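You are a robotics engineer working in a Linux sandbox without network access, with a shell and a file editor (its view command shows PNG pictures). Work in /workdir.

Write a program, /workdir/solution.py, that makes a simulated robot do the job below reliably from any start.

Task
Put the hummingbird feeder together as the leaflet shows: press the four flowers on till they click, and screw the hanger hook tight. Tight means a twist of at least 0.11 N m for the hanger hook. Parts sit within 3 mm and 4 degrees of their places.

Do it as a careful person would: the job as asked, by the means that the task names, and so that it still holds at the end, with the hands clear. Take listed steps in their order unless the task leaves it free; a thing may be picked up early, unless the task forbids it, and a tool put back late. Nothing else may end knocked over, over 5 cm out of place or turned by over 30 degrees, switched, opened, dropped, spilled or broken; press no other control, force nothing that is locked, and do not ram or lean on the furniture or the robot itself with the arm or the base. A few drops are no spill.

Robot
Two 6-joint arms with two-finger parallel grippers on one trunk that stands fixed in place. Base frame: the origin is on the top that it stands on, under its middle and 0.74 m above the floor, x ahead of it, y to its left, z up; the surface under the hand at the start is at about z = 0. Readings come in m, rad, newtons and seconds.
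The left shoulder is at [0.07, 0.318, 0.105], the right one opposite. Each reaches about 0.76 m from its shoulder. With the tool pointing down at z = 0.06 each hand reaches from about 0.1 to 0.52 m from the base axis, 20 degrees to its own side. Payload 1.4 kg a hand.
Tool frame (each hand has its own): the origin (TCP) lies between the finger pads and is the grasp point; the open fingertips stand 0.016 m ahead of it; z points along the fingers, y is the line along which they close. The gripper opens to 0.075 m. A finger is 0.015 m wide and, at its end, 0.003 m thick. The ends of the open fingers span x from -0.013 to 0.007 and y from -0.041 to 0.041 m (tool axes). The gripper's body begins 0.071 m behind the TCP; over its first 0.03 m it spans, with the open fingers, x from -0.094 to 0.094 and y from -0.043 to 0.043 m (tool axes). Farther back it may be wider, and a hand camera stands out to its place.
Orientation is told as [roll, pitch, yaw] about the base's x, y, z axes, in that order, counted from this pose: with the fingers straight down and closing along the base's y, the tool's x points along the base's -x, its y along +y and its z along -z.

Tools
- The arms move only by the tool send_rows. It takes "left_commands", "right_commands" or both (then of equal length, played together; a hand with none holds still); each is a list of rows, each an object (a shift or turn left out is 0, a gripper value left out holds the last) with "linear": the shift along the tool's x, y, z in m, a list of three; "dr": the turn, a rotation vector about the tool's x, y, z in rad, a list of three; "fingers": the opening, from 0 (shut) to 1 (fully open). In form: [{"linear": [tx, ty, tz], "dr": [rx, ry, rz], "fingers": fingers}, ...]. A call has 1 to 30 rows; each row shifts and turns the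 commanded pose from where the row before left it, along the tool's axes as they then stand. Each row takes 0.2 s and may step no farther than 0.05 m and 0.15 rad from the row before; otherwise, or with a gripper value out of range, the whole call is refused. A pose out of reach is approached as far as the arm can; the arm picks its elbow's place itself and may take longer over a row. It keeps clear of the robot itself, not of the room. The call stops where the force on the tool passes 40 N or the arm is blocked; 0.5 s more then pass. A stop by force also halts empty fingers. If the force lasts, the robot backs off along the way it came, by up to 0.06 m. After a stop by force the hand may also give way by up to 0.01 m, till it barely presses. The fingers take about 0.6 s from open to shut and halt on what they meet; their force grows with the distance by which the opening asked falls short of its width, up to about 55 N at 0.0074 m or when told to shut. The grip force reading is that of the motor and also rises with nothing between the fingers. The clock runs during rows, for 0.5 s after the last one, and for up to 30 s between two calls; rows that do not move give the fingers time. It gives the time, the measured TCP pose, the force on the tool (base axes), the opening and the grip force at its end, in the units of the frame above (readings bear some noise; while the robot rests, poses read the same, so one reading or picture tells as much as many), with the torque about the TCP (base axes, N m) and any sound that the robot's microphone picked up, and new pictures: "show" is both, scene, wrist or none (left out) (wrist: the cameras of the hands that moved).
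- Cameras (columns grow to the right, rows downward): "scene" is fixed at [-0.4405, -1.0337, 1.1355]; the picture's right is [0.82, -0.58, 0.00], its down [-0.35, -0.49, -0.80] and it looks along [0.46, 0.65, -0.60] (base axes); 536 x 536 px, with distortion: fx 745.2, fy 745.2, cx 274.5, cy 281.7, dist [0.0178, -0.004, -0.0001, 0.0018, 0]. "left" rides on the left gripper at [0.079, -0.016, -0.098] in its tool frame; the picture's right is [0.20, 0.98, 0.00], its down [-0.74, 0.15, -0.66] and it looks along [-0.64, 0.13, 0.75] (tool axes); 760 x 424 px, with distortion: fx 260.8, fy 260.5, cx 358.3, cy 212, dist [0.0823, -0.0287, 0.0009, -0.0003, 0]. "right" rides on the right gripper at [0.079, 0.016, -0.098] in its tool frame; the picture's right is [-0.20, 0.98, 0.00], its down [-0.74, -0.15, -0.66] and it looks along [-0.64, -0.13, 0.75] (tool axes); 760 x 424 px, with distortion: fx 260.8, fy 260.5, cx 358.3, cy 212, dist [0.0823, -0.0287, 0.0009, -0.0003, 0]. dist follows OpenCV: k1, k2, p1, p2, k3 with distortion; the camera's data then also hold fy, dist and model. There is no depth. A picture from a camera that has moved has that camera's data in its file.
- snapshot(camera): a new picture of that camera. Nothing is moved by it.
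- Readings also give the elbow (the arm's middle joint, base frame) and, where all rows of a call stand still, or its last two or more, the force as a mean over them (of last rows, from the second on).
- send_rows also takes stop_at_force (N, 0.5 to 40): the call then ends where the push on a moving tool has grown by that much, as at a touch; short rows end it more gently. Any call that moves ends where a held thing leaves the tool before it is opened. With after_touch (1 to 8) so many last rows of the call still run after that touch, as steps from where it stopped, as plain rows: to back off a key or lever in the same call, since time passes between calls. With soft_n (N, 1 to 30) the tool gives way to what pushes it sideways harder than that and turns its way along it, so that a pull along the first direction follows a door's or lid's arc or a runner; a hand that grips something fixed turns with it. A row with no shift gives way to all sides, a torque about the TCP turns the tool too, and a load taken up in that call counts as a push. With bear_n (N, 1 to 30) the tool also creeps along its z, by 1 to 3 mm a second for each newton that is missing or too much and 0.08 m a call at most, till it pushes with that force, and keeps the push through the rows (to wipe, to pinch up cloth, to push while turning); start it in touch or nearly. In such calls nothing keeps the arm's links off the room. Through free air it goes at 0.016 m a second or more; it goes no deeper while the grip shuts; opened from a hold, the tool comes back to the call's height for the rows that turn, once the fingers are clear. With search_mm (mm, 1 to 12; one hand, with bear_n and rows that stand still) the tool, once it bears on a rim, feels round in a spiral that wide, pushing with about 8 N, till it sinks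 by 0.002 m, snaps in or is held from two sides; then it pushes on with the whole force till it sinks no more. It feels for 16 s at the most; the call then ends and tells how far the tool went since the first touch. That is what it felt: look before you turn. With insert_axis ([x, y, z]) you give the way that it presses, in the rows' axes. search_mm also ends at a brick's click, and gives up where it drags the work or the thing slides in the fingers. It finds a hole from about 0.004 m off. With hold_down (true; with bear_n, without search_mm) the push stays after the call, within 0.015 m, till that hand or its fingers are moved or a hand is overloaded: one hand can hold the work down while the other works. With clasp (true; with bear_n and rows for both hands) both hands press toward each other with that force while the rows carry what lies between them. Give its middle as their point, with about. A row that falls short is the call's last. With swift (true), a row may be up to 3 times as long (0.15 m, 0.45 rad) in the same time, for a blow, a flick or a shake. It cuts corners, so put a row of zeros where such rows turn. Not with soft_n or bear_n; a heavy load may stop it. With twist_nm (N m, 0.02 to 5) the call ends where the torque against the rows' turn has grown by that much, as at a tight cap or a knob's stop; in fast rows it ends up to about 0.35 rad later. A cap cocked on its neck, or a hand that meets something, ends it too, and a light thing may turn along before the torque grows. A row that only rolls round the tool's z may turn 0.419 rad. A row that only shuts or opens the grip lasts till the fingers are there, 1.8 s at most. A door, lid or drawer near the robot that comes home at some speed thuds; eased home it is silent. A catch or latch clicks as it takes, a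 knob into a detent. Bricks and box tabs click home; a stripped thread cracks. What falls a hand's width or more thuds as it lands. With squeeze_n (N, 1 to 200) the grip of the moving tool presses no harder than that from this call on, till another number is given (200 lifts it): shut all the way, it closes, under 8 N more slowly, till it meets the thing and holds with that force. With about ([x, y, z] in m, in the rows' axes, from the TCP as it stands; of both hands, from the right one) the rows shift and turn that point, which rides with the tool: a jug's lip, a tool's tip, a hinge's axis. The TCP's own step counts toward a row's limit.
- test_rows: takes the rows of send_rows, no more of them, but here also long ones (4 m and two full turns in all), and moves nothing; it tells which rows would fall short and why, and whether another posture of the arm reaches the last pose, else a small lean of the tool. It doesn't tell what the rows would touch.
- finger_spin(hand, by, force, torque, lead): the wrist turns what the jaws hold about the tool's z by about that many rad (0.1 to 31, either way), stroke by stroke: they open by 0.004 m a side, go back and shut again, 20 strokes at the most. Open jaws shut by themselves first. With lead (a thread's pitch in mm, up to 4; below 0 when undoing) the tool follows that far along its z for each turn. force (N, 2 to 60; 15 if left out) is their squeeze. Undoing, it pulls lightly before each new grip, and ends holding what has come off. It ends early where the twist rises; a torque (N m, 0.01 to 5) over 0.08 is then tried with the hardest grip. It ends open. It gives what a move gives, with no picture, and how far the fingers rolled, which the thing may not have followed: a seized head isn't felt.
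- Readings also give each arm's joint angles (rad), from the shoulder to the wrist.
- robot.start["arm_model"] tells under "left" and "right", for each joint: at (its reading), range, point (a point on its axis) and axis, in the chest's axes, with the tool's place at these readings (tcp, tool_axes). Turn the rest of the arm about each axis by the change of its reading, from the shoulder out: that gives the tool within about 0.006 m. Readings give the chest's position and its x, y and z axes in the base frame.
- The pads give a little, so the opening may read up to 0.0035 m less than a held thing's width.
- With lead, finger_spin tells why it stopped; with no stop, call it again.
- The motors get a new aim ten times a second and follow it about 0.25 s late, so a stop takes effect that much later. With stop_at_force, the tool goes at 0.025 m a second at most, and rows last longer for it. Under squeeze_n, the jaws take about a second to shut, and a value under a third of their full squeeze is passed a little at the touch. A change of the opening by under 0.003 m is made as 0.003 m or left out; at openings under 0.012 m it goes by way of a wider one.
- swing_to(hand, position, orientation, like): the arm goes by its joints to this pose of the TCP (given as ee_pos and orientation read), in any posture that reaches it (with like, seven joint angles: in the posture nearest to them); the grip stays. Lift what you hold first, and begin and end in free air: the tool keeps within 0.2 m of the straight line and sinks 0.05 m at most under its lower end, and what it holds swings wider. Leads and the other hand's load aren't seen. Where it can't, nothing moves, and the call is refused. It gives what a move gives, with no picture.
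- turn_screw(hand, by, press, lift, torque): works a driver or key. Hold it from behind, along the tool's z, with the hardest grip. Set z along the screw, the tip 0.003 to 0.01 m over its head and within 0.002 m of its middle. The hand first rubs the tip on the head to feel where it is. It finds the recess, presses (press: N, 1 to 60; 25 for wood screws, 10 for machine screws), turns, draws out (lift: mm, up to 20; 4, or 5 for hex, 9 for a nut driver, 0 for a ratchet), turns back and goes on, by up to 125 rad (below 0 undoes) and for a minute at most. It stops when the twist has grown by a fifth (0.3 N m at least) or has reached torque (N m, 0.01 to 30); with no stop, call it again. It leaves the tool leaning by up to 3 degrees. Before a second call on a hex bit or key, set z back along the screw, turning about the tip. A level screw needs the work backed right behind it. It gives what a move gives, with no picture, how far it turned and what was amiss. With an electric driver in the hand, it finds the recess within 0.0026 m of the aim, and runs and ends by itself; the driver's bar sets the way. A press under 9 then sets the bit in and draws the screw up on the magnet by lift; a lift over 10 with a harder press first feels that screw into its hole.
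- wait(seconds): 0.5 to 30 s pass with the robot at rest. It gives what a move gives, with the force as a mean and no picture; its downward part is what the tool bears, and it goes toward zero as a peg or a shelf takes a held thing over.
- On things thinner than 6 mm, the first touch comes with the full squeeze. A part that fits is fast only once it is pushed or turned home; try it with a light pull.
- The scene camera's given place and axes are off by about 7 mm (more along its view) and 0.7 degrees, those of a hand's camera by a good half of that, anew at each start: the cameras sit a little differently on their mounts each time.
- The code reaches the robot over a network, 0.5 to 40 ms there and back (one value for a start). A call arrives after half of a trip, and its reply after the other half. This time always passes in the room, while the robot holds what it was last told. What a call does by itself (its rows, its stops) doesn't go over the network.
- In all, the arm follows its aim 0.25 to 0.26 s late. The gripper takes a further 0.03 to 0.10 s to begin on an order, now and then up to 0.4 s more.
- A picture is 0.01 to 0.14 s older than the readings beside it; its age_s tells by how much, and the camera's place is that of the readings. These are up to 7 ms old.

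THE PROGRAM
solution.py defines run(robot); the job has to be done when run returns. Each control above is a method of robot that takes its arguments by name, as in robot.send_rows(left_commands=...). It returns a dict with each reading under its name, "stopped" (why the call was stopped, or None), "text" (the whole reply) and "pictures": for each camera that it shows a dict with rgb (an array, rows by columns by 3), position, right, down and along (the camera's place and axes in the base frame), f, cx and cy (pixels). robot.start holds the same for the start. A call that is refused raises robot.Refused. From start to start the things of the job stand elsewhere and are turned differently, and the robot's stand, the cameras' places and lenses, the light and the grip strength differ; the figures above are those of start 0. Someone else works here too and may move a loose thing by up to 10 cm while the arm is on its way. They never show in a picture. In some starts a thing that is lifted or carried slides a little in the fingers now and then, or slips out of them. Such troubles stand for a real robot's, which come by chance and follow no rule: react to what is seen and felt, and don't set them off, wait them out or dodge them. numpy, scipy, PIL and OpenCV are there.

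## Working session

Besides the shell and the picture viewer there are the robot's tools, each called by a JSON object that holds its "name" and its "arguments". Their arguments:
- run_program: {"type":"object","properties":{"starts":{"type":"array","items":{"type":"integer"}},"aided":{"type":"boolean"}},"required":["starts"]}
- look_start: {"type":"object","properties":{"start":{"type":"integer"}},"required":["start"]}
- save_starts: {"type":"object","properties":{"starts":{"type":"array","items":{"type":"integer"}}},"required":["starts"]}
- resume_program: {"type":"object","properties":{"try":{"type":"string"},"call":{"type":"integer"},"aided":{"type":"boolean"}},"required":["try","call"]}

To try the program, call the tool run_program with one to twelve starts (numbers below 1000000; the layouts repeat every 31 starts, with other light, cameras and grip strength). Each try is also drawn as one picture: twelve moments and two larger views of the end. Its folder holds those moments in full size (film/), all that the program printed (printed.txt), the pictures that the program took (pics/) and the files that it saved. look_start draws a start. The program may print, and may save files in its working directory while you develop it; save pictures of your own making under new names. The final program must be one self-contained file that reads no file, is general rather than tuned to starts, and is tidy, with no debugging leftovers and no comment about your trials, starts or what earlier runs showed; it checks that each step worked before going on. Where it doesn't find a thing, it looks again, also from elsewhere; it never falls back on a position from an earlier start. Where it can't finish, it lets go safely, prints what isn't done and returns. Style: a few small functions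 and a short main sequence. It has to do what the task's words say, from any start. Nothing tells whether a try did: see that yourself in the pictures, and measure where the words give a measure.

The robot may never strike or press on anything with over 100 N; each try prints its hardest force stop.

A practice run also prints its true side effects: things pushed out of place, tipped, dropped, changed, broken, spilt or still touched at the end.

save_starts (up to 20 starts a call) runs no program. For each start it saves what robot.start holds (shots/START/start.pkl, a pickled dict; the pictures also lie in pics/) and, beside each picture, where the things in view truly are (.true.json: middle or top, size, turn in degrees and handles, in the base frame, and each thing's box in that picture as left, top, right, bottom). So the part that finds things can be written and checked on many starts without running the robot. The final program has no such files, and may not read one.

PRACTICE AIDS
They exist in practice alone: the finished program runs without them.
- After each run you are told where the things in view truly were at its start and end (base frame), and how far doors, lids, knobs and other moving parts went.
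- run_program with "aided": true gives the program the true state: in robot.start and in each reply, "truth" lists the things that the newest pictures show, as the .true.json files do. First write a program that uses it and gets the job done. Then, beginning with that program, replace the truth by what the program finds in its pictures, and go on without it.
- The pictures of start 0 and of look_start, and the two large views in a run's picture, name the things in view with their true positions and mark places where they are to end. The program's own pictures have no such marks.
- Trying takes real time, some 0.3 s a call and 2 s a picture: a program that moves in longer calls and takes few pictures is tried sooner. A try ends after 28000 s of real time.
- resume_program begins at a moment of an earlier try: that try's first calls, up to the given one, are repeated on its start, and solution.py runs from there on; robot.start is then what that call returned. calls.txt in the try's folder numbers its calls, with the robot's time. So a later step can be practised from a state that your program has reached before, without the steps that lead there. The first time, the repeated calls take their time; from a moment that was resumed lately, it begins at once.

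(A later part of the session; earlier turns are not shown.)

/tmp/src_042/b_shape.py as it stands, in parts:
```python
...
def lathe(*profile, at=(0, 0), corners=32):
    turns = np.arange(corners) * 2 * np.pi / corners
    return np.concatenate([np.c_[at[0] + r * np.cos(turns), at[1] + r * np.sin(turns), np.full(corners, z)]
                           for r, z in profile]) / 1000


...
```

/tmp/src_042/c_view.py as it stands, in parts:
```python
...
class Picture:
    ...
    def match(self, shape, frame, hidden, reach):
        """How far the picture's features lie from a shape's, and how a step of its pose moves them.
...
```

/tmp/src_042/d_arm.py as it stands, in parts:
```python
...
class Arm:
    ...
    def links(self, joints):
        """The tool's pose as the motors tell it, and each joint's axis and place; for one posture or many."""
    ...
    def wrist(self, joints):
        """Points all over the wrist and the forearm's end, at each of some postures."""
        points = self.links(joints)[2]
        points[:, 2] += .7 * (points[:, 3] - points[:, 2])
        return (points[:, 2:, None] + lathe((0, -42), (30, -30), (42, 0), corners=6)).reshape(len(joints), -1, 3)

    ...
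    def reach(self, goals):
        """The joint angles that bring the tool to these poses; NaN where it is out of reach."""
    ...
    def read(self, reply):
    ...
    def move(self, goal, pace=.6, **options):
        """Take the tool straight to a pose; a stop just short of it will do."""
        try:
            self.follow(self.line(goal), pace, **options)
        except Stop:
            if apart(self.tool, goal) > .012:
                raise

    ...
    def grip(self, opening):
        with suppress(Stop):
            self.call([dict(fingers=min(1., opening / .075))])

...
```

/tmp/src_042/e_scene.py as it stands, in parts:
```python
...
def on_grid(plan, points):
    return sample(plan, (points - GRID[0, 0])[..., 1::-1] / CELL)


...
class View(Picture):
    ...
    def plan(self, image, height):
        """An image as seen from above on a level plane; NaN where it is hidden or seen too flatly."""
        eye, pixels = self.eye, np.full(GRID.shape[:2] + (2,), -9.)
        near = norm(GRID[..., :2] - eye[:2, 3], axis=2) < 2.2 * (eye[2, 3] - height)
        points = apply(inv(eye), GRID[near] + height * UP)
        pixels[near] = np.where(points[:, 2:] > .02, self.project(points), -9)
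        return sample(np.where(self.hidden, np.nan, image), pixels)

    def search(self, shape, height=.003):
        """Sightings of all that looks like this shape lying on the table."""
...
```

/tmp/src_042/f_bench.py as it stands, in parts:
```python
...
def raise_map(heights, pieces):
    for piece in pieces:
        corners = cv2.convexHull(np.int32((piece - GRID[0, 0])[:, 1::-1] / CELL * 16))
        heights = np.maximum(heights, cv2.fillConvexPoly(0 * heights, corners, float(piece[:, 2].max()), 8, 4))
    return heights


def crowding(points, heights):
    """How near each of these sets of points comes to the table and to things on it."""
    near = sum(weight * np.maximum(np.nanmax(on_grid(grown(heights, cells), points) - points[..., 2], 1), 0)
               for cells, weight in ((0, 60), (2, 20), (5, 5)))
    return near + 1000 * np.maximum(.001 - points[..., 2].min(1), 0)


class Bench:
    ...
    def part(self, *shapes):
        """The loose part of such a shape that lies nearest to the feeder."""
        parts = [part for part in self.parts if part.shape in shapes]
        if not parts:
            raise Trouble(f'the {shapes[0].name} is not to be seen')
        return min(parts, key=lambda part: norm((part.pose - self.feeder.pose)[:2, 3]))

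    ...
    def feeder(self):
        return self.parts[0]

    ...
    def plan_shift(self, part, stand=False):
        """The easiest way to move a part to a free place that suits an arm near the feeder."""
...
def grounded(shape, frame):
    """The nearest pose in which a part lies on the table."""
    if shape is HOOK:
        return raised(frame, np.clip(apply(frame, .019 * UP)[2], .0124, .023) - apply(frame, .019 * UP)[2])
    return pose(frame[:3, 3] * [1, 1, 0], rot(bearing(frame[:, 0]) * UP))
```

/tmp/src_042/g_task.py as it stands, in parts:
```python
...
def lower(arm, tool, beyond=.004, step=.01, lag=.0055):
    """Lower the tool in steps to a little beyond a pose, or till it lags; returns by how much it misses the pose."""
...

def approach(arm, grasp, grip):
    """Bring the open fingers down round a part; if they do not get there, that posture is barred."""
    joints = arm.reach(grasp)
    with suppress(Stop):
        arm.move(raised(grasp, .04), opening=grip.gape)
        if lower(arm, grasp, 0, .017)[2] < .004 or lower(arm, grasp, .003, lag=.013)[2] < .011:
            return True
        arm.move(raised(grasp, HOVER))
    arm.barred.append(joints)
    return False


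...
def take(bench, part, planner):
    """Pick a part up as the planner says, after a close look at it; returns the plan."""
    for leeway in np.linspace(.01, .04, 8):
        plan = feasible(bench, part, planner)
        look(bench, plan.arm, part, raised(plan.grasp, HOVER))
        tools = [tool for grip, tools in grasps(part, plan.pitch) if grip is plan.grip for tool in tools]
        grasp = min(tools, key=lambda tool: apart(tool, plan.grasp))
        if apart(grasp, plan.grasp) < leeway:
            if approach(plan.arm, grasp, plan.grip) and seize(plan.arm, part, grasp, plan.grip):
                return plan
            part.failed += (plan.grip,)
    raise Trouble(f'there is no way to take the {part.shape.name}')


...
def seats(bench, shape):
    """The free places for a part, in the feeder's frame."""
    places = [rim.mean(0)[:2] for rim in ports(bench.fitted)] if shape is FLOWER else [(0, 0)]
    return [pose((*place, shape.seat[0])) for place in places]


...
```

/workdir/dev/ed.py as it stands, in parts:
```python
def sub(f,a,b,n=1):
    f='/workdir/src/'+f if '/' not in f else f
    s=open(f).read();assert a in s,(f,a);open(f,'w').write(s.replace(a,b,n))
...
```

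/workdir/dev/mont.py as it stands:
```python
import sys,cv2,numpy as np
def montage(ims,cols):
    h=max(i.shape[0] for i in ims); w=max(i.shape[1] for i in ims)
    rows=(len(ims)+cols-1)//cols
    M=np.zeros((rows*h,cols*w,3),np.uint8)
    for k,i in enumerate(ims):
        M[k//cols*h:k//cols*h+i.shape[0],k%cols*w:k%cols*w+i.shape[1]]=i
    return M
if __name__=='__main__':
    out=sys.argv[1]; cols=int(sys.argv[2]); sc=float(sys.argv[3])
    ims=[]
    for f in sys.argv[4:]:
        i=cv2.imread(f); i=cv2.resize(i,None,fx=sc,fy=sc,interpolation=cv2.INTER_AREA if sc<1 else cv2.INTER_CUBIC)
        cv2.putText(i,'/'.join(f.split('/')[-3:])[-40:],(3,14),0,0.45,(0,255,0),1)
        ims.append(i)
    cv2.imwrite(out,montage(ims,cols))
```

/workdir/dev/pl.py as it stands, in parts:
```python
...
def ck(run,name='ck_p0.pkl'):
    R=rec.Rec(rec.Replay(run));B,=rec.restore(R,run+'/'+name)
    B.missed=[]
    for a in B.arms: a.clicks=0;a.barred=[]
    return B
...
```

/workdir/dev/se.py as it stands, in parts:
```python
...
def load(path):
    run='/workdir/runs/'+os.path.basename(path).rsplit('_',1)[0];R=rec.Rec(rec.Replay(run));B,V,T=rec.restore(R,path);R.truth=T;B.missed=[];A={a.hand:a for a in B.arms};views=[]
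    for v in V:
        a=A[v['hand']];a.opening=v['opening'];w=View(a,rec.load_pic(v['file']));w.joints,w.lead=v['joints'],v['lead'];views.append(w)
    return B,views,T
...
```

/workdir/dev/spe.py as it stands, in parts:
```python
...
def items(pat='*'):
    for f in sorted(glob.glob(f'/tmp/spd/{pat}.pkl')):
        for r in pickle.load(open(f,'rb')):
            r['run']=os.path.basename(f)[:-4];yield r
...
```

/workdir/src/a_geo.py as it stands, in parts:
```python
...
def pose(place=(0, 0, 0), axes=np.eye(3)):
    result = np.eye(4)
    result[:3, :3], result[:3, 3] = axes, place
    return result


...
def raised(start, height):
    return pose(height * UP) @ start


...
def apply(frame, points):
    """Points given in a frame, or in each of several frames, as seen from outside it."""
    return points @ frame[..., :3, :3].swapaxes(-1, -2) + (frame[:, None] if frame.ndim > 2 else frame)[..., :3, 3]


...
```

```bash
cd /workdir && awk '/checkpoint p7/{c++} c>=1{print; n++} n>125{exit}' runs/044_start240/log.txt | cut -c1-170 | sed -E 's/ +/ /g'
```

```text
== checkpoint p7 call 401 t 589 cpu 97 real 1153
 awkward 0.4
 take hanger hook left cost 5.90 pitch 35 [-0.43 0.99 0.84 0.86 1.9 0.46] 0.024
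 vantage [-0.08 0.06 0.04] [-0.81 -0.78 -0.77]
 spot hanger hook 0.85 0.85 [ 0.1 4.8 -4.2]
 [411 605s] down 39 e[-1.8 0.4 1.1] 0.2d f[-1 1 -2] w24.4 
 [412 607s] down 26 e[ 1.6 2. 16.8] 1.6d f[-2 0 3] w24.4 
 [413 608s] down 34 e[3.9 2.5 4.9] 1.2d f[-10 -4 0] w24.4 
 [414 610s] down 25 e[-0.8 -0.7 8.9] 0.7d f[12 6 3] w24.4 
 [415 612s] down 15 e[-1.1 -0.8 1.9] 0.3d f[1 0 3] w24.4 
 [416 613s] down 6 e[1.5 0.3 6.9] 0.8d f[8 4 2] w24.4 
 [417 615s] down -3 e[-0.3 -0.3 6. ] 0.5d f[6 4 2] w24.4 
 [418 616s] shut e[-0.2 0. 1.7] 0.7d f[10 4 2] w0.0 | true z -12 tilt 97
 take hanger hook left cost 15.95 pitch 35 [-0.43 1.01 0.79 0.88 1.91 0.47] 0.024
 vantage [-0.04 0.06 0. ] [-0.86 -0.77 -0.72]
 spot hanger hook 0.88 0.88 [0.6 0.6 0.4]
 [433 634s] down 41 e[1.5 2.1 4.6] 0.8d f[ 1 0 -1] w24.2 
 [434 636s] down 28 e[-6.3 -4.4 1.1] 0.9d f[-6 -1 -3] w24.2 
 [435 638s] down 14 e[2.5 0.6 3.4] 0.3d f[-13 -6 -1] w24.2 
 [436 639s] down 0 e[ 6.1 0.5 16.5] 1.8d f[11 4 2] w24.2 
 [437 641s] down 7 e[3.5 0.6 6.4] 1.3d f[1 0 2] w24.2 
 [438 642s] down -3 e[ 1.2 -0.3 7.1] 0.7d f[ 2 -1 4] w24.2 
 [439 643s] shut e[1.6 0. 4. ] 0.7d f[-4 -2 0] w0.0 | true z -11 tilt 97
 take hanger hook left cost 19.46 pitch 35 [-0.43 1.03 0.76 0.9 1.91 0.48] 0.024
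 vantage [-0.04 0.06 0. ] [-0.86 -0.77 -0.71]
 spot hanger hook 0.88 0.88 [-0.6 -0. 0.3]
 [454 662s] down 39 e[ 5.6 1.7 10.8] 2.0d f[4 2 0] w24.4 
 [455 663s] down 41 e[ -0.7 -0.7 -12.2] 1.6d f[-2 -1 -2] w24.4 
 [456 665s] down 32 e[-3.1 -1.8 -3. ] 0.8d f[-3 -2 -4] w24.4 
 [457 666s] down 23 e[ 1.6 -0.2 0.7] 0.3d f[-9 -5 0] w24.4 
 [458 668s] down 15 e[ 5.2 1.1 10.2] 1.3d f[4 1 0] w24.4 
 [459 670s] down 6 e[5.3 1.5 8.8] 1.7d f[14 6 1] w24.4 
 [460 672s] down -3 e[2.8 2. 9.4] 1.6d f[14 5 2] w24.4 
 [461 672s] shut e[2.6 1.6 5.1] 1.6d f[14 5 2] w0.0 | true z -11 tilt 97
 take hanger hook left cost 19.38 pitch 35 [-0.43 1.02 0.77 0.9 1.91 0.48] 0.024
 vantage [-0.04 0.06 0. ] [-0.86 -0.77 -0.71]
 spot hanger hook 0.87 0.87 [-0.3 -0.9 -0.4]
 [476 691s] down 40 e[6.8 2.7 9.3] 2.5d f[-6 -2 -4] w24.0 
 [477 693s] down 40 e[4.9 2.1 7.3] 1.5d f[-9 -4 -1] w24.0 
 [478 695s] down 32 e[-1.8 -1.2 3.5] 0.3d f[-5 -3 -3] w24.0 
 [479 696s] down 23 e[ 4.2 1.3 10.9] 1.7d f[-5 -3 2] w24.0 
 [480 698s] down 14 e[ 4.9 1.4 12.2] 2.3d f[9 4 0] w24.0 
 [481 700s] down 6 e[2.3 1. 9.1] 2.0d f[13 5 1] w24.0 
 [482 701s] down -3 e[ 2.2 1.2 12.1] 2.2d f[12 5 1] w24.0 
 [483 702s] shut e[2.3 1.2 9.1] 2.2d f[12 4 1] w0.0 | true z -11 tilt 97
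 take hanger hook left cost 19.38 pitch 35 [-0.43 1.01 0.78 0.89 1.91 0.48] 0.024
 vantage [-0.04 0.06 0. ] [-0.86 -0.77 -0.7 ]
 spot hanger hook 0.89 0.89 [0.5 0.2 0.3]
 [497 720s] down 40 e[6.3 1.2 8.7] 1.9d f[ 1 2 -1] w24.4 
 [498 722s] down 40 e[4.2 1.4 6.9] 1.6d f[-5 -2 -1] w24.4 
 [499 723s] down 32 e[ 2.2 -0.4 13.3] 1.7d f[6 1 1] w24.4 
 take hanger hook left cost 19.66 pitch 35 [-0.49 1.01 0.81 0.78 1.67 0.09] 0.055
 vantage [-0.08 -0. 0.04] [-0.84 -0.83 -0.76]
 spot hanger hook 0.87 0.87 [-0.3 -1.7 -0.8]
 [512 738s] down 27 e[ 4.2 0.9 14.6] 1.8d f[8 4 2] w55.0 
 [513 740s] down 33 e[4.7 2. 4.7] 1.2d f[-7 -6 0] w55.0 
 [514 742s] down 24 e[1.4 1. 5.4] 0.9d f[12 6 2] w55.0 
 [515 743s] down 15 e[1.7 1.2 5.7] 1.2d f[14 7 2] w55.0 
 [516 745s] down 6 e[1.9 0.4 6.9] 1.3d f[12 6 0] w55.0 
 [517 746s] down -3 e[1. 1.6 8.2] 1.5d f[13 7 0] w55.0 
 [518 747s] shut e[1.2 1.7 5.3] 1.5d f[8 5 0] w0.0 | true z -11 tilt 97
 take hanger hook left cost 19.88 pitch 35 [-0.49 1. 0.83 0.77 1.67 0.09] 0.055
 vantage [-0.08 0. 0.04] [-0.84 -0.78 -0.76]
 spot hanger hook 0.87 0.87 [ 0.4 0.2 -0.3]
 [533 765s] down 40 e[3.3 1.7 5. ] 1.1d f[8 3 1] w55.0 
 [534 767s] down 26 e[ 4.2 2.9 12.8] 1.7d f[11 7 3] w55.0 
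 [535 768s] down 31 e[5.3 3.8 9.5] 1.9d f[-2 0 2] w55.0 
 [536 770s] down 22 e[3.4 0.1 7.2] 1.4d f[13 8 1] w55.0 
 [537 772s] down 14 e[3.2 0.9 8.5] 1.5d f[11 5 0] w55.0 
 [538 774s] down 5 e[ 0.9 -0.6 6.4] 1.1d f[12 5 1] w55.0 
 [539 775s] down -3 e[-0.5 2.1 8.9] 1.2d f[8 2 0] w55.0 
 [540 776s] shut e[-0.7 2.1 6. ] 1.2d f[9 4 1] w0.0 | true z -11 tilt 97
 take hanger hook left cost 21.87 pitch 35 [-0.49 1. 0.82 0.77 1.67 0.09] 0.055
 vantage [-0.08 -0. 0.04] [-0.84 -0.77 -0.76]
 spot hanger hook 0.86 0.86 [ 1. 0.3 -0.5]
 [553 792s] down 31 e[ 2.5 1. 12.3] 1.3d f[9 4 1] w55.0 
 [554 793s] down 34 e[3.2 1.6 5. ] 0.7d f[-4 -3 1] w55.0 
 [555 795s] down 25 e[1.9 1.2 4.4] 1.0d f[11 5 2] w55.0 
 [556 796s] down 16 e[2.7 1.7 8. ] 1.4d f[14 6 1] w55.0 
 [557 798s] down 6 e[1.1 0.9 5.4] 1.2d f[14 8 1] w55.0 
 [558 800s] down -3 e[ 0.9 -0.5 6.6] 1.1d f[ 7 4 -1] w55.0 
 [559 801s] shut e[ 1.2 -0.7 3.8] 1.1d f[8 6 0] w0.0 | true z -12 tilt 96
Trouble: there is no way to take the hanger hook.
== checkpoint trouble call 561 t 804 cpu 108 real 1414
 feeder [3.87]
found [('eder', 3.9)]
 hanger hook []
found [('eder', 3.9)]
 feeder [3.1]
found [('eder', 3.1)]
 hanger hook [0.46, 0.12, 0.04]
found [('eder', 3.1), ('hook', 0.5)]
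 hook [ 27. -16.]; 
== checkpoint p7 call 683 t 1010 cpu 136 real 1689
 awkward 0.7
 take hanger hook left cost 5.62 pitch 35 [-0.43 0.99 0.83 0.86 1.9 0.46] 0.024
 vantage [-0.08 0.06 0.04] [-0.81 -0.77 -0.76]
 spot hanger hook 0.93 0.93 [ 3. 6. -6.1]
 [696 1044s] down 30 e[-3.1 -2.6 6.1] 0.5d f[-4 -1 -2] w24.4 
 [697 1045s] down 26 e[-1.8 -0.5 1.8] 0.2d f[-7 -2 2] w24.4 
 [698 1046s] down 16 e[2.7 0.2 4.4] 0.4d f[-2 -1 3] w24.4 
 [699 1048s] down 7 e[3. 1.6 9.3] 1.0d f[13 5 2] w24.4 
 [700 1050s] down -3 e[1.4 0.1 5.6] 0.9d f[15 6 1] w24.4 
 [701 1051s] shut e[1.5 0.5 2.9] 1.0d f[13 5 1] w0.0 | true z -12 tilt 96
 take hanger hook left cost 17.95 pitch 35 [-0.5 1.03 0.77 0.8 1.66 0.08] 0.055
 vantage [-0.04 0. 0. ] [-0.86 -0.83 -0.76]
 spot hanger hook 0.9 0.9 [-1.9 -3.1 1.2]
 [715 1068s] down 34 e[ 2.7 0.5 13.9] 1.6d f[8 5 3] w54.6 
 [716 1069s] down 39 e[5. 1.8 9.7] 1.8d f[-6 -3 0] w54.6 
 [717 1071s] down 31 e[-0.9 -1. 7.2] 0.6d f[8 3 1] w54.6 
 [718 1072s] down 22 e[ 1.9 1.2 11.3] 1.5d f[ 0 -2 3] w54.6 
 [719 1074s] down 14 e[1.3 1.2 6.4] 0.8d f[-2 0 3] w54.6 
 [720 1075s] down 5 e[1. 0.7 6.3] 1.1d f[12 6 2] w54.6 
 [721 1077s] down -3 e[1.4 0.7 9.9] 1.2d f[10 5 1] w54.6 
 [722 1078s] shut e[1.3 0.6 6.9] 1.2d f[10 6 2] w0.0 | true z -12 tilt 96
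 take hanger hook left cost 11.81 pitch 35 [-0.49 1.01 0.8 0.79 1.67 0.1 ] 0.055
 vantage [-0.04 0. 0. ] [-0.84 -0.8 -0.76]
 spot hanger hook 0.91 0.91 [ 1. 0.6 -0.5]
 [736 1094s] down 39 e[ 3.7 1.7 10.8] 1.4d f[4 1 1] w55.0 
 [737 1096s] down 41 e[1.1 1.5 4.9] 1.0d f[6 3 0] w55.0 
 [738 1097s] down 32 e[ 1. 1.1 12.7] 1.2d f[9 5 2] w55.0 
 [739 1099s] down 24 e[ 1.5 2. 12.4] 1.5d f[8 6 2] w55.0 
 [740 1100s] down 15 e[ 1.3 1.8 12.3] 1.6d f[4 2 4] w55.0 
 [741 1102s] down 6 e[ 0.1 -2.7 6.4] 0.8d f[-1 0 2] w55.0 
 [742 1103s] down -3 e[ 1.6 -0.8 10.1] 1.5d f[2 0 3] w55.0 
 [743 1104s] shut e[ 1.8 -1.2 3.9] 1.2d f[-3 -1 2] w0.0 | true z -12 tilt 96
```

View /workdir/runs/044_start240/film/05_.png

```text
The path /workdir/runs/044_start240/film/05_.png does not exist. Please provide a valid path.
```

```bash
cd /workdir && ls runs/044_start240/film; ls runs/044_start240/fit* | sed -n 55,100p | xargs -n1 basename | tr '\n' ' '
```

```text
00_0s.png
01_56s.png
02_92s.png
03_185s.png
04_320s.png
05_495s.png
06_676s.png
07_934s.png
08_1151s.png
09_1436s.png
10_1683s.png
11_2013s.png
fit055_spot73.jpg fit056_held94.jpg fit057_held93.jpg fit058_spot76.jpg fit059_held94.jpg fit060_spot82.jpg fit061_spot71.jpg fit062_placed.jpg fit063_spot77.jpg fit064_spot85.jpg fit065_spot88.jpg fit066_spot88.jpg fit067_spot87.jpg fit068_spot89.jpg fit069_spot87.jpg fit070_spot87.jpg fit071_spot86.jpg fit072_spot93.jpg fit073_spot90.jpg fit074_spot91.jpg fit075_spot88.jpg fit076_spot87.jpg fit077_spot92.jpg fit078_spot93.jpg fit079_spot89.jpg fit080_spot94.jpg fit081_spot0.jpg fit082_spot86.jpg fit083_spot0.jpg fit084_spot86.jpg fit085_spot89.jpg 
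```

```bash
cd /workdir && python dev/mont.py /tmp/m.png 3 1 runs/044_start240/fit06{4,5,6,7,8,9}* runs/044_start240/fit07{0,1,2}* ; grep -n "snapshot" runs/044_start240/calls.txt | awk '{print $1}' | cut -d: -f2 | awk '{n++; if($1>400&&$1<560) printf "%d:%d ", n,$1}'; ls runs/044_start240/pics | head -5
```

```text
65:401 66:409 67:431 68:452 69:474 70:495 71:510 72:531 73:551 000_left.json
000_left.png
000_right.json
000_right.png
000_scene.json
```

View /tmp/m.png

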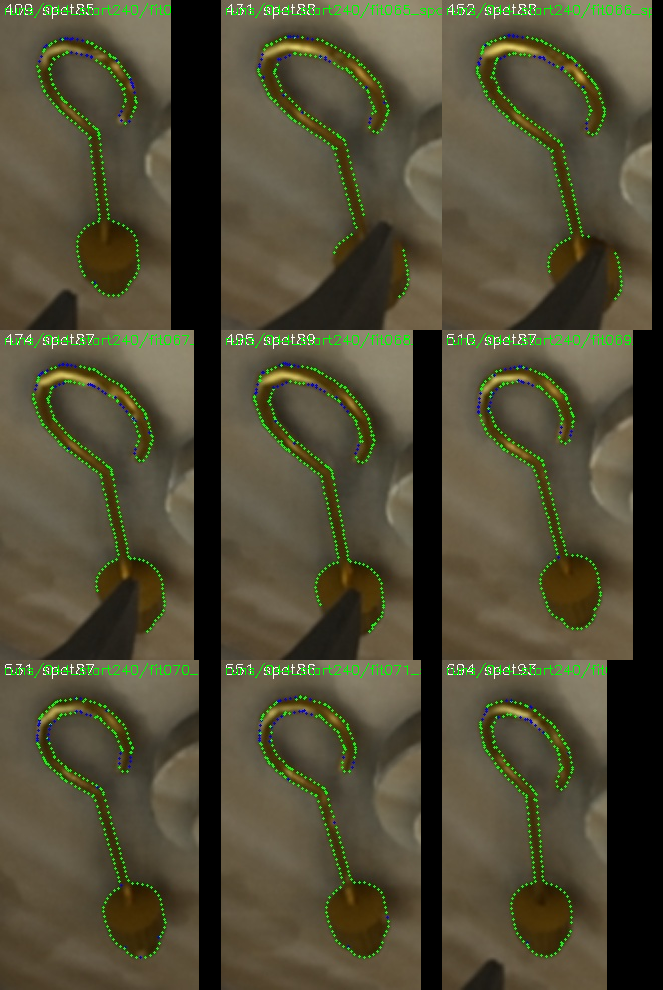

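View /workdir/runs/044_start240/film/06_676s.png

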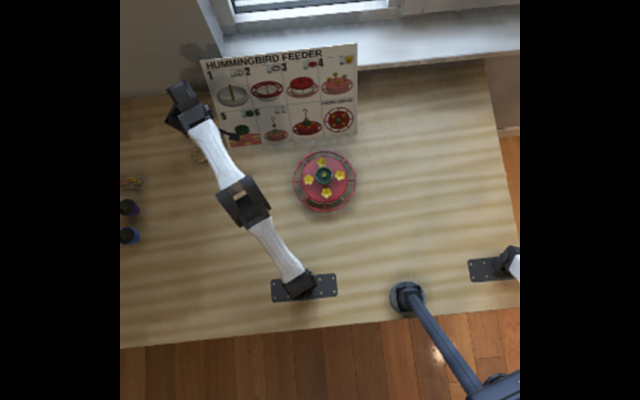

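```bash
cd /workdir && cat > /tmp/hk.py <<'E'
import glob,re,numpy as np
rows=[]
for f in sorted(glob.glob('runs/03[5-9]*/log.txt')+glob.glob('runs/04*/log.txt')):
    L=open(f).read().split('\n');cur=None;z=0;first=True
    for l in L:
        if l.startswith('== checkpoint p'): z=0
        m=re.match(r' take hanger hook (\w+) cost ([\d.]+) pitch (-?\d+) \[(.*)\] ([\d.]+)',l)
        if m: cur=dict(p=int(m[3]),j=[float(x) for x in m[4].split()],g=float(m[5]))
        elif l.startswith(' take'): cur=None
        m=re.match(r'   spot hanger hook \S+ (\S+) \[(.*)\]',l)
        if m and cur is not None and float(m[1])>.6: z+=float(m[2].split()[2])
        m=re.search(r'shut e\[(.*?)\].* w([\d.]+) \| true z (-?\d+) tilt (\d+)',l)
        if m and cur and int(m[4])>45:
            e=float(m[1].split()[2]);w=float(m[2])
            rows.append((f[5:-8],cur['p'],cur['g'],cur['j'][2],round(z,1),e,w));
            if w>1: z=0
print(len(rows),'misses',sum(r[-1]<1 for r in rows))
seen={}
for r in rows:
    if r[-1]<1 or r[3]<1.3:
        seen[r[0]]=seen.get(r[0],0)+1
        if seen[r[0]]<=4: print(r)
ok=np.array([r[4:6] for r in rows if r[-1]>1]);print(np.percentile(ok,[1,10,50,90,99],axis=0))
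E
python /tmp/hk.py
```

```text
152 misses 24
('035_start74', 50, 0.055, 0.92, -8.0, 3.1, 0.0)
('035_start74', 50, 0.055, 0.8, -8.2, -1.8, 2.8)
('035_start78', 35, 0.024, 1.63, -4.1, 2.6, 0.0)
('035_start78', 35, 0.024, 1.55, -5.0, 3.9, 0.0)
('035_start84', 20, 0.024, 1.22, -1.6, -1.4, 2.6)
('037_start105', 50, 0.055, 0.89, -4.5, -6.9, 2.9)
('037_start116', 35, 0.024, 0.89, 0.2, -0.9, 2.8)
('037_start122', 35, 0.024, 1.22, -9.0, -1.9, 2.8)
('037_start93', -10, 0.024, 1.23, 6.9, 6.8, 3.1)
('038_start127', 20, 0.024, 1.06, -2.2, 0.6, 2.7)
('038_start134', 10, 0.024, 1.11, -2.4, -3.1, 3.1)
('038_start134', 0, 0.024, 1.11, -1.5, -2.6, 3.1)
('038_start135', 20, 0.024, 1.12, -0.9, -3.3, 2.6)
('038_start145', 20, 0.024, 1.08, -2.6, -0.4, 2.7)
('038_start145', 20, 0.024, 1.0, -2.5, 2.2, 2.7)
('039_start166', 20, 0.024, 1.1, -0.6, -1.3, 2.7)
('039_start167', 50, 0.055, 0.89, -3.6, -4.4, 3.1)
('039_start177', 20, 0.024, 1.21, -1.6, -2.0, 2.8)
('039_start178', 35, 0.024, 0.9, -0.7, 1.1, 2.8)
('039_start185', 35, 0.024, 1.26, -3.1, -3.6, 2.8)
('041_start198', 50, 0.055, 0.9, -7.6, 9.5, 0.0)
('041_start198', 50, 0.055, 0.86, -8.8, 1.0, 0.0)
('041_start198', 50, 0.055, 0.8, -6.9, -0.9, 0.0)
('041_start215', 35, 0.024, 1.24, -4.6, -0.5, 2.7)
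('044_start229', 50, 0.055, 0.89, -7.9, -7.7, 2.7)
('044_start238', 20, 0.024, 1.03, 1.0, -2.0, 2.7)
('044_start239', 20, 0.024, 1.21, 0.6, -0.1, 2.9)
('044_start240', 35, 0.024, 0.84, -4.2, 1.7, 0.0)
('044_start240', 35, 0.024, 0.79, -3.8, 4.0, 0.0)
('044_start240', 35, 0.024, 0.76, -3.5, 5.1, 0.0)
('044_start240', 35, 0.024, 0.77, -3.9, 9.1, 0.0)
[[-11.811  -6.225]
 [ -9.09   -1.93 ]
 [ -2.65    0.   ]
 [  4.33    1.99 ]
 [  9.841   3.876]]
```

```bash
cd /workdir && grep -n "def on_grid\|def grown\|^CELL\|^GRID" -A4 src/*.py | head -40; cat > /tmp/ln2.py <<'E'
import sys;sys.path.insert(0,'/workdir/dev')
from pl import *
import pickle,core
np.set_printoptions(precision=3,suppress=True,linewidth=220)
def pts(arm,j,prof,corners=6):
    points=arm.links(j[None])[2]
    points[:, 2] += .7 * (points[:, 3] - points[:, 2])
    return (points[:, 2:, None] + lathe(*prof, corners=corners)).reshape(1,-1,3)
P=[((0, -42), (30, -30), (42, 0)),((0,-55),(22,-55),(40,-40),(42,0))]
out=[]
for d in sorted(glob.glob('/workdir/runs/03[5-9]_start*')+glob.glob('/workdir/runs/04*_start*')):
    if not os.path.exists(d+'/ck_p7.pkl'): continue
    try: B=ck(d,'ck_p7.pkl')
    except Exception as e: continue
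    n=B.robot.n;s,L=pickle.load(open(d+'/log.pkl','rb'))
    if L[0][0]!='swing_to': continue
    H=raise_map(0*B.clutter,[apply(B.feeder.pose,p) for p in B.feeder.shape.pieces])
    best=None
    for i in range(n,min(n+90,len(L))):
        nm,k,r=L[i]
        if nm!='send_rows': continue
        h=list(k)[0].split('_')[0];arm=[a for a in B.arms if a.hand==h][0];j=np.array(r[h+'_joint angles'])[JOINTS]
        c=[np.nanmax(on_grid(H,q)-q[...,2]) for p,cn in zip(P,(6,8)) for q in [pts(arm,j,p,cn)]]
        cost=[crowding(pts(arm,j,p,cn),H)[0] for p,cn in zip(P,(6,8))]
        if 'leant' in r['text']: best=(c,cost,True,i);break
        if best is None or c[1]>best[0][1]: best=(c,cost,False,i)
    if best and best[0][1]>-.012 or best[2]: print(os.path.basename(d),np.array(best[0])*1e3,np.array(best[1]),best[2:])
E
python /tmp/ln2.py
```

```text
src/c_view.py:21:def grown(mask, pixels):
src/c_view.py-22-    return cv2.dilate(mask, np.ones((2 * pixels + 1,) * 2, np.uint8))
src/c_view.py-23-
src/c_view.py-24-
src/c_view.py-25-class Picture:
--
src/e_scene.py:3:CELL = .004
src/e_scene.py:4:GRID = np.stack(np.meshgrid(np.arange(-.2, .9, CELL), np.arange(-.9, .9, CELL), [0], indexing='ij'), -1)[:, :, 0]
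src/e_scene.py-5-
src/e_scene.py-6-
src/e_scene.py-7-def spread(frame, shifts, turns):
src/e_scene.py-8-    """The covariance of a pose that may be shifted along and turned about a frame's axes."""
--
src/e_scene.py:20:def on_grid(plan, points):
src/e_scene.py-21-    return sample(plan, (points - GRID[0, 0])[..., 1::-1] / CELL)
src/e_scene.py-22-
src/e_scene.py-23-
src/e_scene.py-24-def distance(mask):
035_start79 [ 2.749 14.013] [0.277 1.578] (True, 713)
035_start90 [-37.402 -11.679] [0.    0.033] (False, 658)
037_start100 [-33.219 -11.522] [0.    0.123] (False, 403)
037_start105 [10.492 35.492] [1.124 3.148] (False, 476)
037_start121 [ 4.254 29.232] [0.475 2.58 ] (True, 397)
038_start132 [-36.137   9.18 ] [0.075 1.18 ] (False, 454)
039_start173 [-20.775  -6.423] [0.   0.27] (False, 443)
039_start178 [-20.478   4.51 ] [0.019 0.624] (True, 439)
039_start180 [-37.291  -9.496] [0.    0.031] (False, 455)
039_start181 [-8.747 16.285] [0.249 1.688] (False, 404)
041_start186 [-42.304 -11.339] [0.    0.085] (False, 464)
041_start192 [-2.038 22.982] [0.05  2.003] (False, 447)
041_start200 [-12.066   4.851] [0.    0.826] (True, 488)
041_start203 [-1.995 22.991] [0.111 2.202] (True, 572)
041_start214 [-23.408   1.62 ] [0.    0.293] (False, 532)
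044_start231 [-40.553  -9.947] [0.    0.043] (False, 438)
044_start235 [-18.176   9.363] [0.052 0.882] (True, 427)
```

```bash
cd /workdir && cp -r src /tmp/src_044 && cat > /tmp/cmp.py <<'E'
import sys;sys.path.insert(0,'/workdir/dev')
from pl import *
import core,io,contextlib
def new(self,joints):
    points = self.links(joints)[2]
    points[:, 2] += .7 * (points[:, 3] - points[:, 2])
    return (points[:, 2:, None] + lathe((20, -55), (40, -40), (42, 0), corners=8)).reshape(len(joints), -1, 3)
old=Arm.wrist
def one(d):
    o=os.path.basename(d)+' L%d'%(int(d.split('start')[1])%31)
    for k in (0,3,5,7):
        try: B=ck(d,'ck_p%d.pkl'%k)
        except Exception: continue
        r=[]
        for f in (old,new):
            Arm.wrist=f
            if k==7:
                h=B.part(HOOK,STANDING);p=B.plan_shift(h,True);q=B.plan_shift(h);r.append('%.2f/%.2f p%.0f'%(p.cost,q.cost,np.degrees(q.pitch)))
            else:
                sh=KIT[k];part=B.part(sh)
                goals = np.concatenate([B.feeder.pose @ seat @ SPINS for seat in seats(B, part.shape)])
                p=B.plan(part, goals, TIP + CLEAR - sh.seat[0], lean=4);r.append('%.2f p%.0f'%(p.cost,np.degrees(p.pitch)))
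        o+=' | %d '%k+(r[0] if r[0]==r[1] else r[0]+' -> '+r[1])
    return o
if __name__=='__main__':
    import multiprocessing as mp
    R={}
    for d in sorted(glob.glob('/workdir/runs/03[7-9]_start*')+glob.glob('/workdir/runs/04*_start*')):
        if os.path.exists(d+'/ck_p7.pkl'): R[int(d.split('start')[1])%31]=d
    with mp.Pool(2) as P:
        for l in P.imap(one,[R[k] for k in sorted(R)]): print(l,flush=True)
E
time python /tmp/cmp.py
```

```text
041_start186 L0 | 0 0.21 p0 | 3 0.30 p10 | 5 0.44 p10 | 7 1.31/0.56 p0
041_start187 L1 | 0 0.21 p0 | 3 0.47 p10 | 5 0.30 p10 | 7 0.27/0.32 p0
039_start157 L2 | 0 0.22 p0 | 3 0.22 p0 | 5 3.72 p30 | 7 0.32/0.37 p0
038_start127 L3 | 0 0.24 p0 | 3 0.31 p0 | 5 3.34 p30 | 7 inf/1.69 p20
041_start190 L4 | 0 0.20 p0 | 3 0.26 p0 | 5 0.67 p10 | 7 2.19/0.58 p0
038_start129 L5 | 0 0.20 p0 | 3 0.33 p0 | 5 0.56 p-10 | 7 0.28/0.44 p10
041_start192 L6 | 0 0.23 p0 | 3 0.31 p0 | 5 0.35 p10 | 7 1.43/1.30 p0 -> 1.76/1.30 p0
037_start100 L7 | 0 0.23 p0 | 3 0.38 p10 | 5 0.66 p20 | 7 0.37/0.35 p0
038_start132 L8 | 0 0.20 p0 | 3 0.27 p0 | 5 0.41 p10 | 7 3.57/1.37 p-10 -> 3.59/1.37 p-10
038_start133 L9 | 0 0.27 p0 | 3 0.35 p10 | 5 1.18 p10 | 7 0.27/0.57 p10
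038_start134 L10 | 0 0.25 p0 | 3 0.26 p10 | 5 0.31 p10 | 7 2.33/0.64 p10 -> 2.34/0.64 p10
039_start166 L11 | 0 0.19 p0 | 3 0.22 p0 | 5 0.69 p20 | 7 inf/1.18 p20
044_start229 L12 | 0 0.19 p0 | 3 0.28 p10 | 5 1.09 p0 | 7 inf/28.03 p50
044_start230 L13 | 0 0.26 p0 | 3 0.30 p0 | 5 0.41 p10 | 7 0.31/0.32 p0
044_start231 L14 | 0 0.22 p0 | 3 0.31 p10 | 5 0.61 p-10 | 7 2.05/0.34 p0 -> 2.10/0.34 p0
044_start232 L15 | 0 0.23 p0 | 3 0.59 p10 | 5 0.38 p10 | 7 0.28/0.28 p0
044_start233 L16 | 0 0.23 p0 | 3 0.42 p10 | 5 1.09 p-10 | 7 0.20/0.61 p20
044_start234 L17 | 0 0.20 p0 | 3 0.27 p10 | 5 0.57 p0 | 7 0.30/0.39 p0
044_start235 L18 | 0 0.32 p0 | 3 0.92 p20 | 5 0.93 p0 | 7 6.42/0.64 p0
044_start236 L19 | 0 0.29 p10 | 3 0.35 p10 | 5 0.54 p10 | 7 4.78/3.50 p20 -> 4.80/3.50 p20
044_start237 L20 | 0 0.23 p0 | 3 0.38 p0 | 5 0.74 p20 | 7 1.88/0.36 p0 -> 1.94/0.36 p0
044_start238 L21 | 0 0.30 p10 | 3 0.33 p10 | 5 0.43 p10 | 7 101.00/0.94 p20 -> 115.11/0.94 p20
044_start239 L22 | 0 0.22 p0 | 3 0.34 p10 | 5 0.72 p10 | 7 inf/1.57 p20
044_start240 L23 | 0 0.30 p10 | 3 0.50 p10 | 5 0.46 p-10 | 7 5.90/6.97 p40 -> 5.93/6.97 p40
039_start180 L25 | 0 0.24 p0 | 3 0.26 p10 | 5 0.37 p0 | 7 4.95/1.14 p-10 -> 4.97/1.14 p-10
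039_start181 L26 | 0 0.21 p0 | 3 0.21 p0 | 5 0.89 p20 | 7 0.76/0.77 p0
038_start151 L27 | 0 0.21 p0 | 3 0.24 p10 | 5 0.30 p10 | 7 0.72/0.28 p0
041_start214 L28 | 0 0.25 p0 | 3 0.40 p10 | 5 0.51 p10 | 7 0.27/0.35 p0
041_start215 L29 | 0 0.22 p0 | 3 0.36 p10 | 5 1.46 p10 | 7 0.68/0.92 p0
039_start185 L30 | 0 0.21 p0 | 3 1.55 p-10 | 5 0.72 p20 | 7 0.38/0.98 p30
real	2m27.459s
user	4m39.539s
sys	0m3.964s
```

```bash
cd /workdir && python - <<'E'
import sys;sys.path.insert(0,'dev')
from ed import sub
sub('src/d_arm.py',"lathe((0, -42), (30, -30), (42, 0), corners=6)).reshape(len(joints), -1, 3)","lathe((20, -55), (40, -40), (42, 0), corners=8)).reshape(len(joints), -1, 3)")
sub('src/g_task.py','''def approach(arm, grasp, grip):
    """Bring the open fingers down round a part; if they do not get there, that posture is barred."""
    joints = arm.reach(grasp)
    with suppress(Stop):
        arm.move(raised(grasp, .04), opening=grip.gape)
        if lower(arm, grasp, 0, .017)[2] < .004 or lower(arm, grasp, .003, lag=.013)[2] < .011:
            return True
''','''def approach(arm, part, grasp, grip):
    """Bring the open fingers down round a part; if they do not get there, that posture is barred.

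    The hook's thin shank is easily passed over, so they go deeper if it is seen low or has been missed.
    """
    joints, sunk = arm.reach(grasp), max(grounded(part.shape, part.pose)[2, 3] - part.pose[2, 3] - .002, 0)
    deeper = min(sunk + .003 * len(part.failed), .012) * (part.shape is HOOK)
    with suppress(Stop):
        arm.move(raised(grasp, .04), opening=grip.gape)
        if lower(arm, grasp, deeper, .017)[2] < .004 - deeper or lower(arm, grasp, deeper + .003, lag=.013)[2] < .011:
            return True
''')
sub('src/g_task.py',"if approach(plan.arm, grasp, plan.grip) and","if approach(plan.arm, part, grasp, plan.grip) and")
E
ls -d runs/*_start{24,55,86,117,148,179,210} 2>/dev/null; for d in runs/043_start117 runs/037_start117; do grep -n "Trouble\|take hanger" $d/log.txt | cut -c1-150 | head -20; done; ls runs/037_start117/film
```

```text
runs/008_start24
runs/033_start24
runs/035_start86
runs/037_start117
runs/043_start117
250:Trouble: the feeder flower does not go on.
382:Trouble: the feeder flower does not go on.
504:Trouble: the feeder flower does not go on.
00_0s.png
01_54s.png
02_95s.png
03_194s.png
04_291s.png
05_454s.png
06_622s.png
07_902s.png
08_1061s.png
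09_1317s.png
10_1553s.png
11_1861s.png
grep: runs/043_start117/log.txt: No such file or directory
```

{"name": "look_start", "arguments": {"start": 24}}

```text
t: 0.0
left_ee_pos: [0.3994, 0.2928, 0.1171]
left_orientation: [-0.018, -0.003, 0.005]
left_contact_force: [0.1, 0.0, -1.1]
left_moment: [0.01, 0.03, 0.03]
left_grip_width: 0.0749
left_grasp_force: 0.0
left_joint angles: [0.01, 0.433, 0.0, 1.326, 1.379, 1.553, 0.016]
left_elbow: [0.191, 0.2991, 0.345]
right_ee_pos: [0.2382, -0.4634, 0.1735]
right_orientation: [0.0, 0.0, -0.022]
right_contact_force: [-1.6, -0.2, 0.0]
right_moment: [-0.03, 0.0, 0.01]
right_grip_width: 0.0749
right_grasp_force: 0.0
right_joint angles: [-0.637, 0.031, 0.0, 1.6, 1.51, 1.571, -0.614]
right_elbow: [0.0829, -0.3171, 0.3688]
chest position: [0.0, 0.0, 0.1051]
chest axes: [[1.0, 0.0, 0.0], [0.0, 1.0, 0.0], [0.0, 0.0, 1.0]]
pictures: runs/045_start24/pics/000_scene.png, runs/045_start24/pics/000_right.png, runs/045_start24/pics/000_left.png
```

View /workdir/runs/045_start24/pics/000_scene.png

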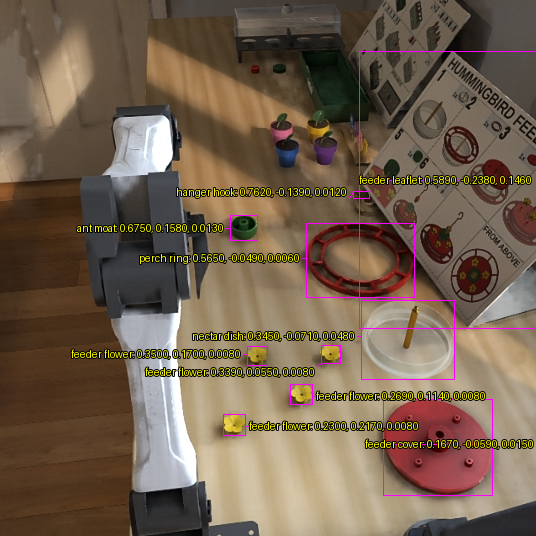

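```bash
cd /workdir && ls runs/045_start24/pics runs/043_start117 runs/043_start117/pics | head -40; grep -n "Trouble\|take hanger\|hook" runs/035_start86/log.txt | cut -c1-150 | head -30; python - <<'E'
import pickle
s,L=pickle.load(open('runs/035_start86/log.pkl','rb'))
T={}
for t in s.get('truth',[])+[t for n,k,r in L[:130] for t in r.get('truth',[])]: T[t['name']+str([round(x,1) for x in t['centre'][:2]])]=t
for t in T.values(): print({k:v for k,v in t.items() if k in('name','centre','size','yaw','tilt','foot_top_z')})
E
```

```text
runs/043_start117:
pics

runs/043_start117/pics:
000_left.json
000_left.png
000_right.json
000_right.png
000_scene.json
000_scene.png

runs/045_start24/pics:
000_left.json
000_left.png
000_right.json
000_right.png
000_scene.json
000_scene.png
7:    hanger hook [0.19, 0.16, 0.16, 0.05]
10:Trouble: the right arm was stopped: stopped in row 7 (right hand): the force on the tool passed its limit at 58 N (the readings are from after the 
18:    hanger hook [0.15, 0.21, 0.14, 0.07]
19:found [('dish', 6.3), ('ring', 3.6), ('over', 8.0), ('ower', 6.1), ('ower', 4.8), ('ower', 4.7), ('ower', 4.2), ('moat', 3.1), ('hook', 0.2)]
21:Trouble: the right arm was stopped: stopped in row 7 (right hand): the force on the tool passed its limit at 59 N (the readings are from after the 
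29:    hanger hook [0.16, 0.2, 0.15, 0.05]
32:Trouble: the right arm was stopped: stopped in row 7 (right hand): the force on the tool passed its limit at 46 N (the readings are from after the 
40:    hanger hook [0.09, 0.08, 0.06, 0.05]
43:Trouble: the right arm was stopped: stopped in row 7 (right hand): the force on the tool passed its limit at 52 N (the readings are from after the 
45:Not done: fitting the perch ring, fitting the feeder cover, fitting the feeder flower, fitting the feeder flower, fitting the feeder flower, fittin
{'name': 'nectar dish', 'centre': [0.345, -0.071, 0.048], 'size': [0.145, 0.145, 0.096], 'yaw': -91.0, 'tilt': 0, 'foot_top_z': [0.0, 0.096]}
{'name': 'perch ring', 'centre': [0.565, -0.049, 0.006], 'size': [0.196, 0.196, 0.011], 'yaw': -176.0, 'tilt': 0, 'foot_top_z': [0.0, 0.011]}
{'name': 'feeder cover', 'centre': [0.167, -0.059, 0.015], 'size': [0.144, 0.144, 0.029], 'yaw': 173.0, 'tilt': 0, 'foot_top_z': [0.0, 0.029]}
{'name': 'ant moat', 'centre': [0.675, 0.158, 0.013], 'size': [0.051, 0.051, 0.026], 'yaw': 139.0, 'tilt': 0, 'foot_top_z': [0.0, 0.026]}
{'name': 'feeder flower', 'centre': [0.35, 0.17, 0.008], 'size': [0.03, 0.03, 0.016], 'yaw': -47.0, 'tilt': 0, 'foot_top_z': [0.0, 0.016]}
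{'name': 'feeder flower', 'centre': [0.23, 0.217, 0.008], 'size': [0.03, 0.03, 0.016], 'yaw': -68.0, 'tilt': 0, 'foot_top_z': [0.0, 0.016]}
{'name': 'feeder flower', 'centre': [0.339, 0.055, 0.008], 'size': [0.03, 0.03, 0.016], 'yaw': 30.0, 'tilt': 0, 'foot_top_z': [0.0, 0.016]}
{'name': 'hanger hook', 'centre': [0.762, -0.139, 0.012], 'size': [0.031, 0.025, 0.117], 'yaw': -169.0, 'tilt': 90, 'foot_top_z': [-0.003, 0.028]}
{'name': 'feeder leaflet', 'centre': [0.589, -0.238, 0.146], 'size': [0.42, 0.193, 0.265], 'yaw': -168.0, 'tilt': 4, 'foot_top_z': [0.0, 0.291]}
{'name': 'side window handle', 'centre': [0.006, -0.479, 0.537]}
```

```bash
cd /workdir && cp dev/driver_full.py solution.py && cat solution.py && bash dev/mk.sh /tmp/check.py 2>&1 | tail -5; cat dev/mk.sh; cp dev/driver_full.py solution.py; python -c "
for n in (1004,1035,1066,1015,1046,1077,1009,1010,1020,994,998,1000): print(n,n%31,end='; ')"
```

```text
import sys; sys.path.insert(0,'/workdir/dev')
import rec
C=rec.build()
rec.LIMIT[0]=1300
def run(robot):
    rec.main(robot,C.run)
 1666 10422 82931 solution.py
python3.13: No module named pyflakes
0
#!/bin/bash
# builds the self-contained program
cd /workdir; python - <<'P'
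import sys; sys.path.insert(0,'dev')
import rec
open('solution.py','w').write(rec.source(dev=False).rstrip()+'\n')
P
python -m py_compile solution.py && wc solution.py; python -m pyflakes solution.py 2>&1 | head; awk 'length>120' solution.py | wc -l
1004 12; 1035 12; 1066 12; 1015 23; 1046 23; 1077 23; 1009 17; 1010 18; 1020 28; 994 2; 998 6; 1000 8; 
```

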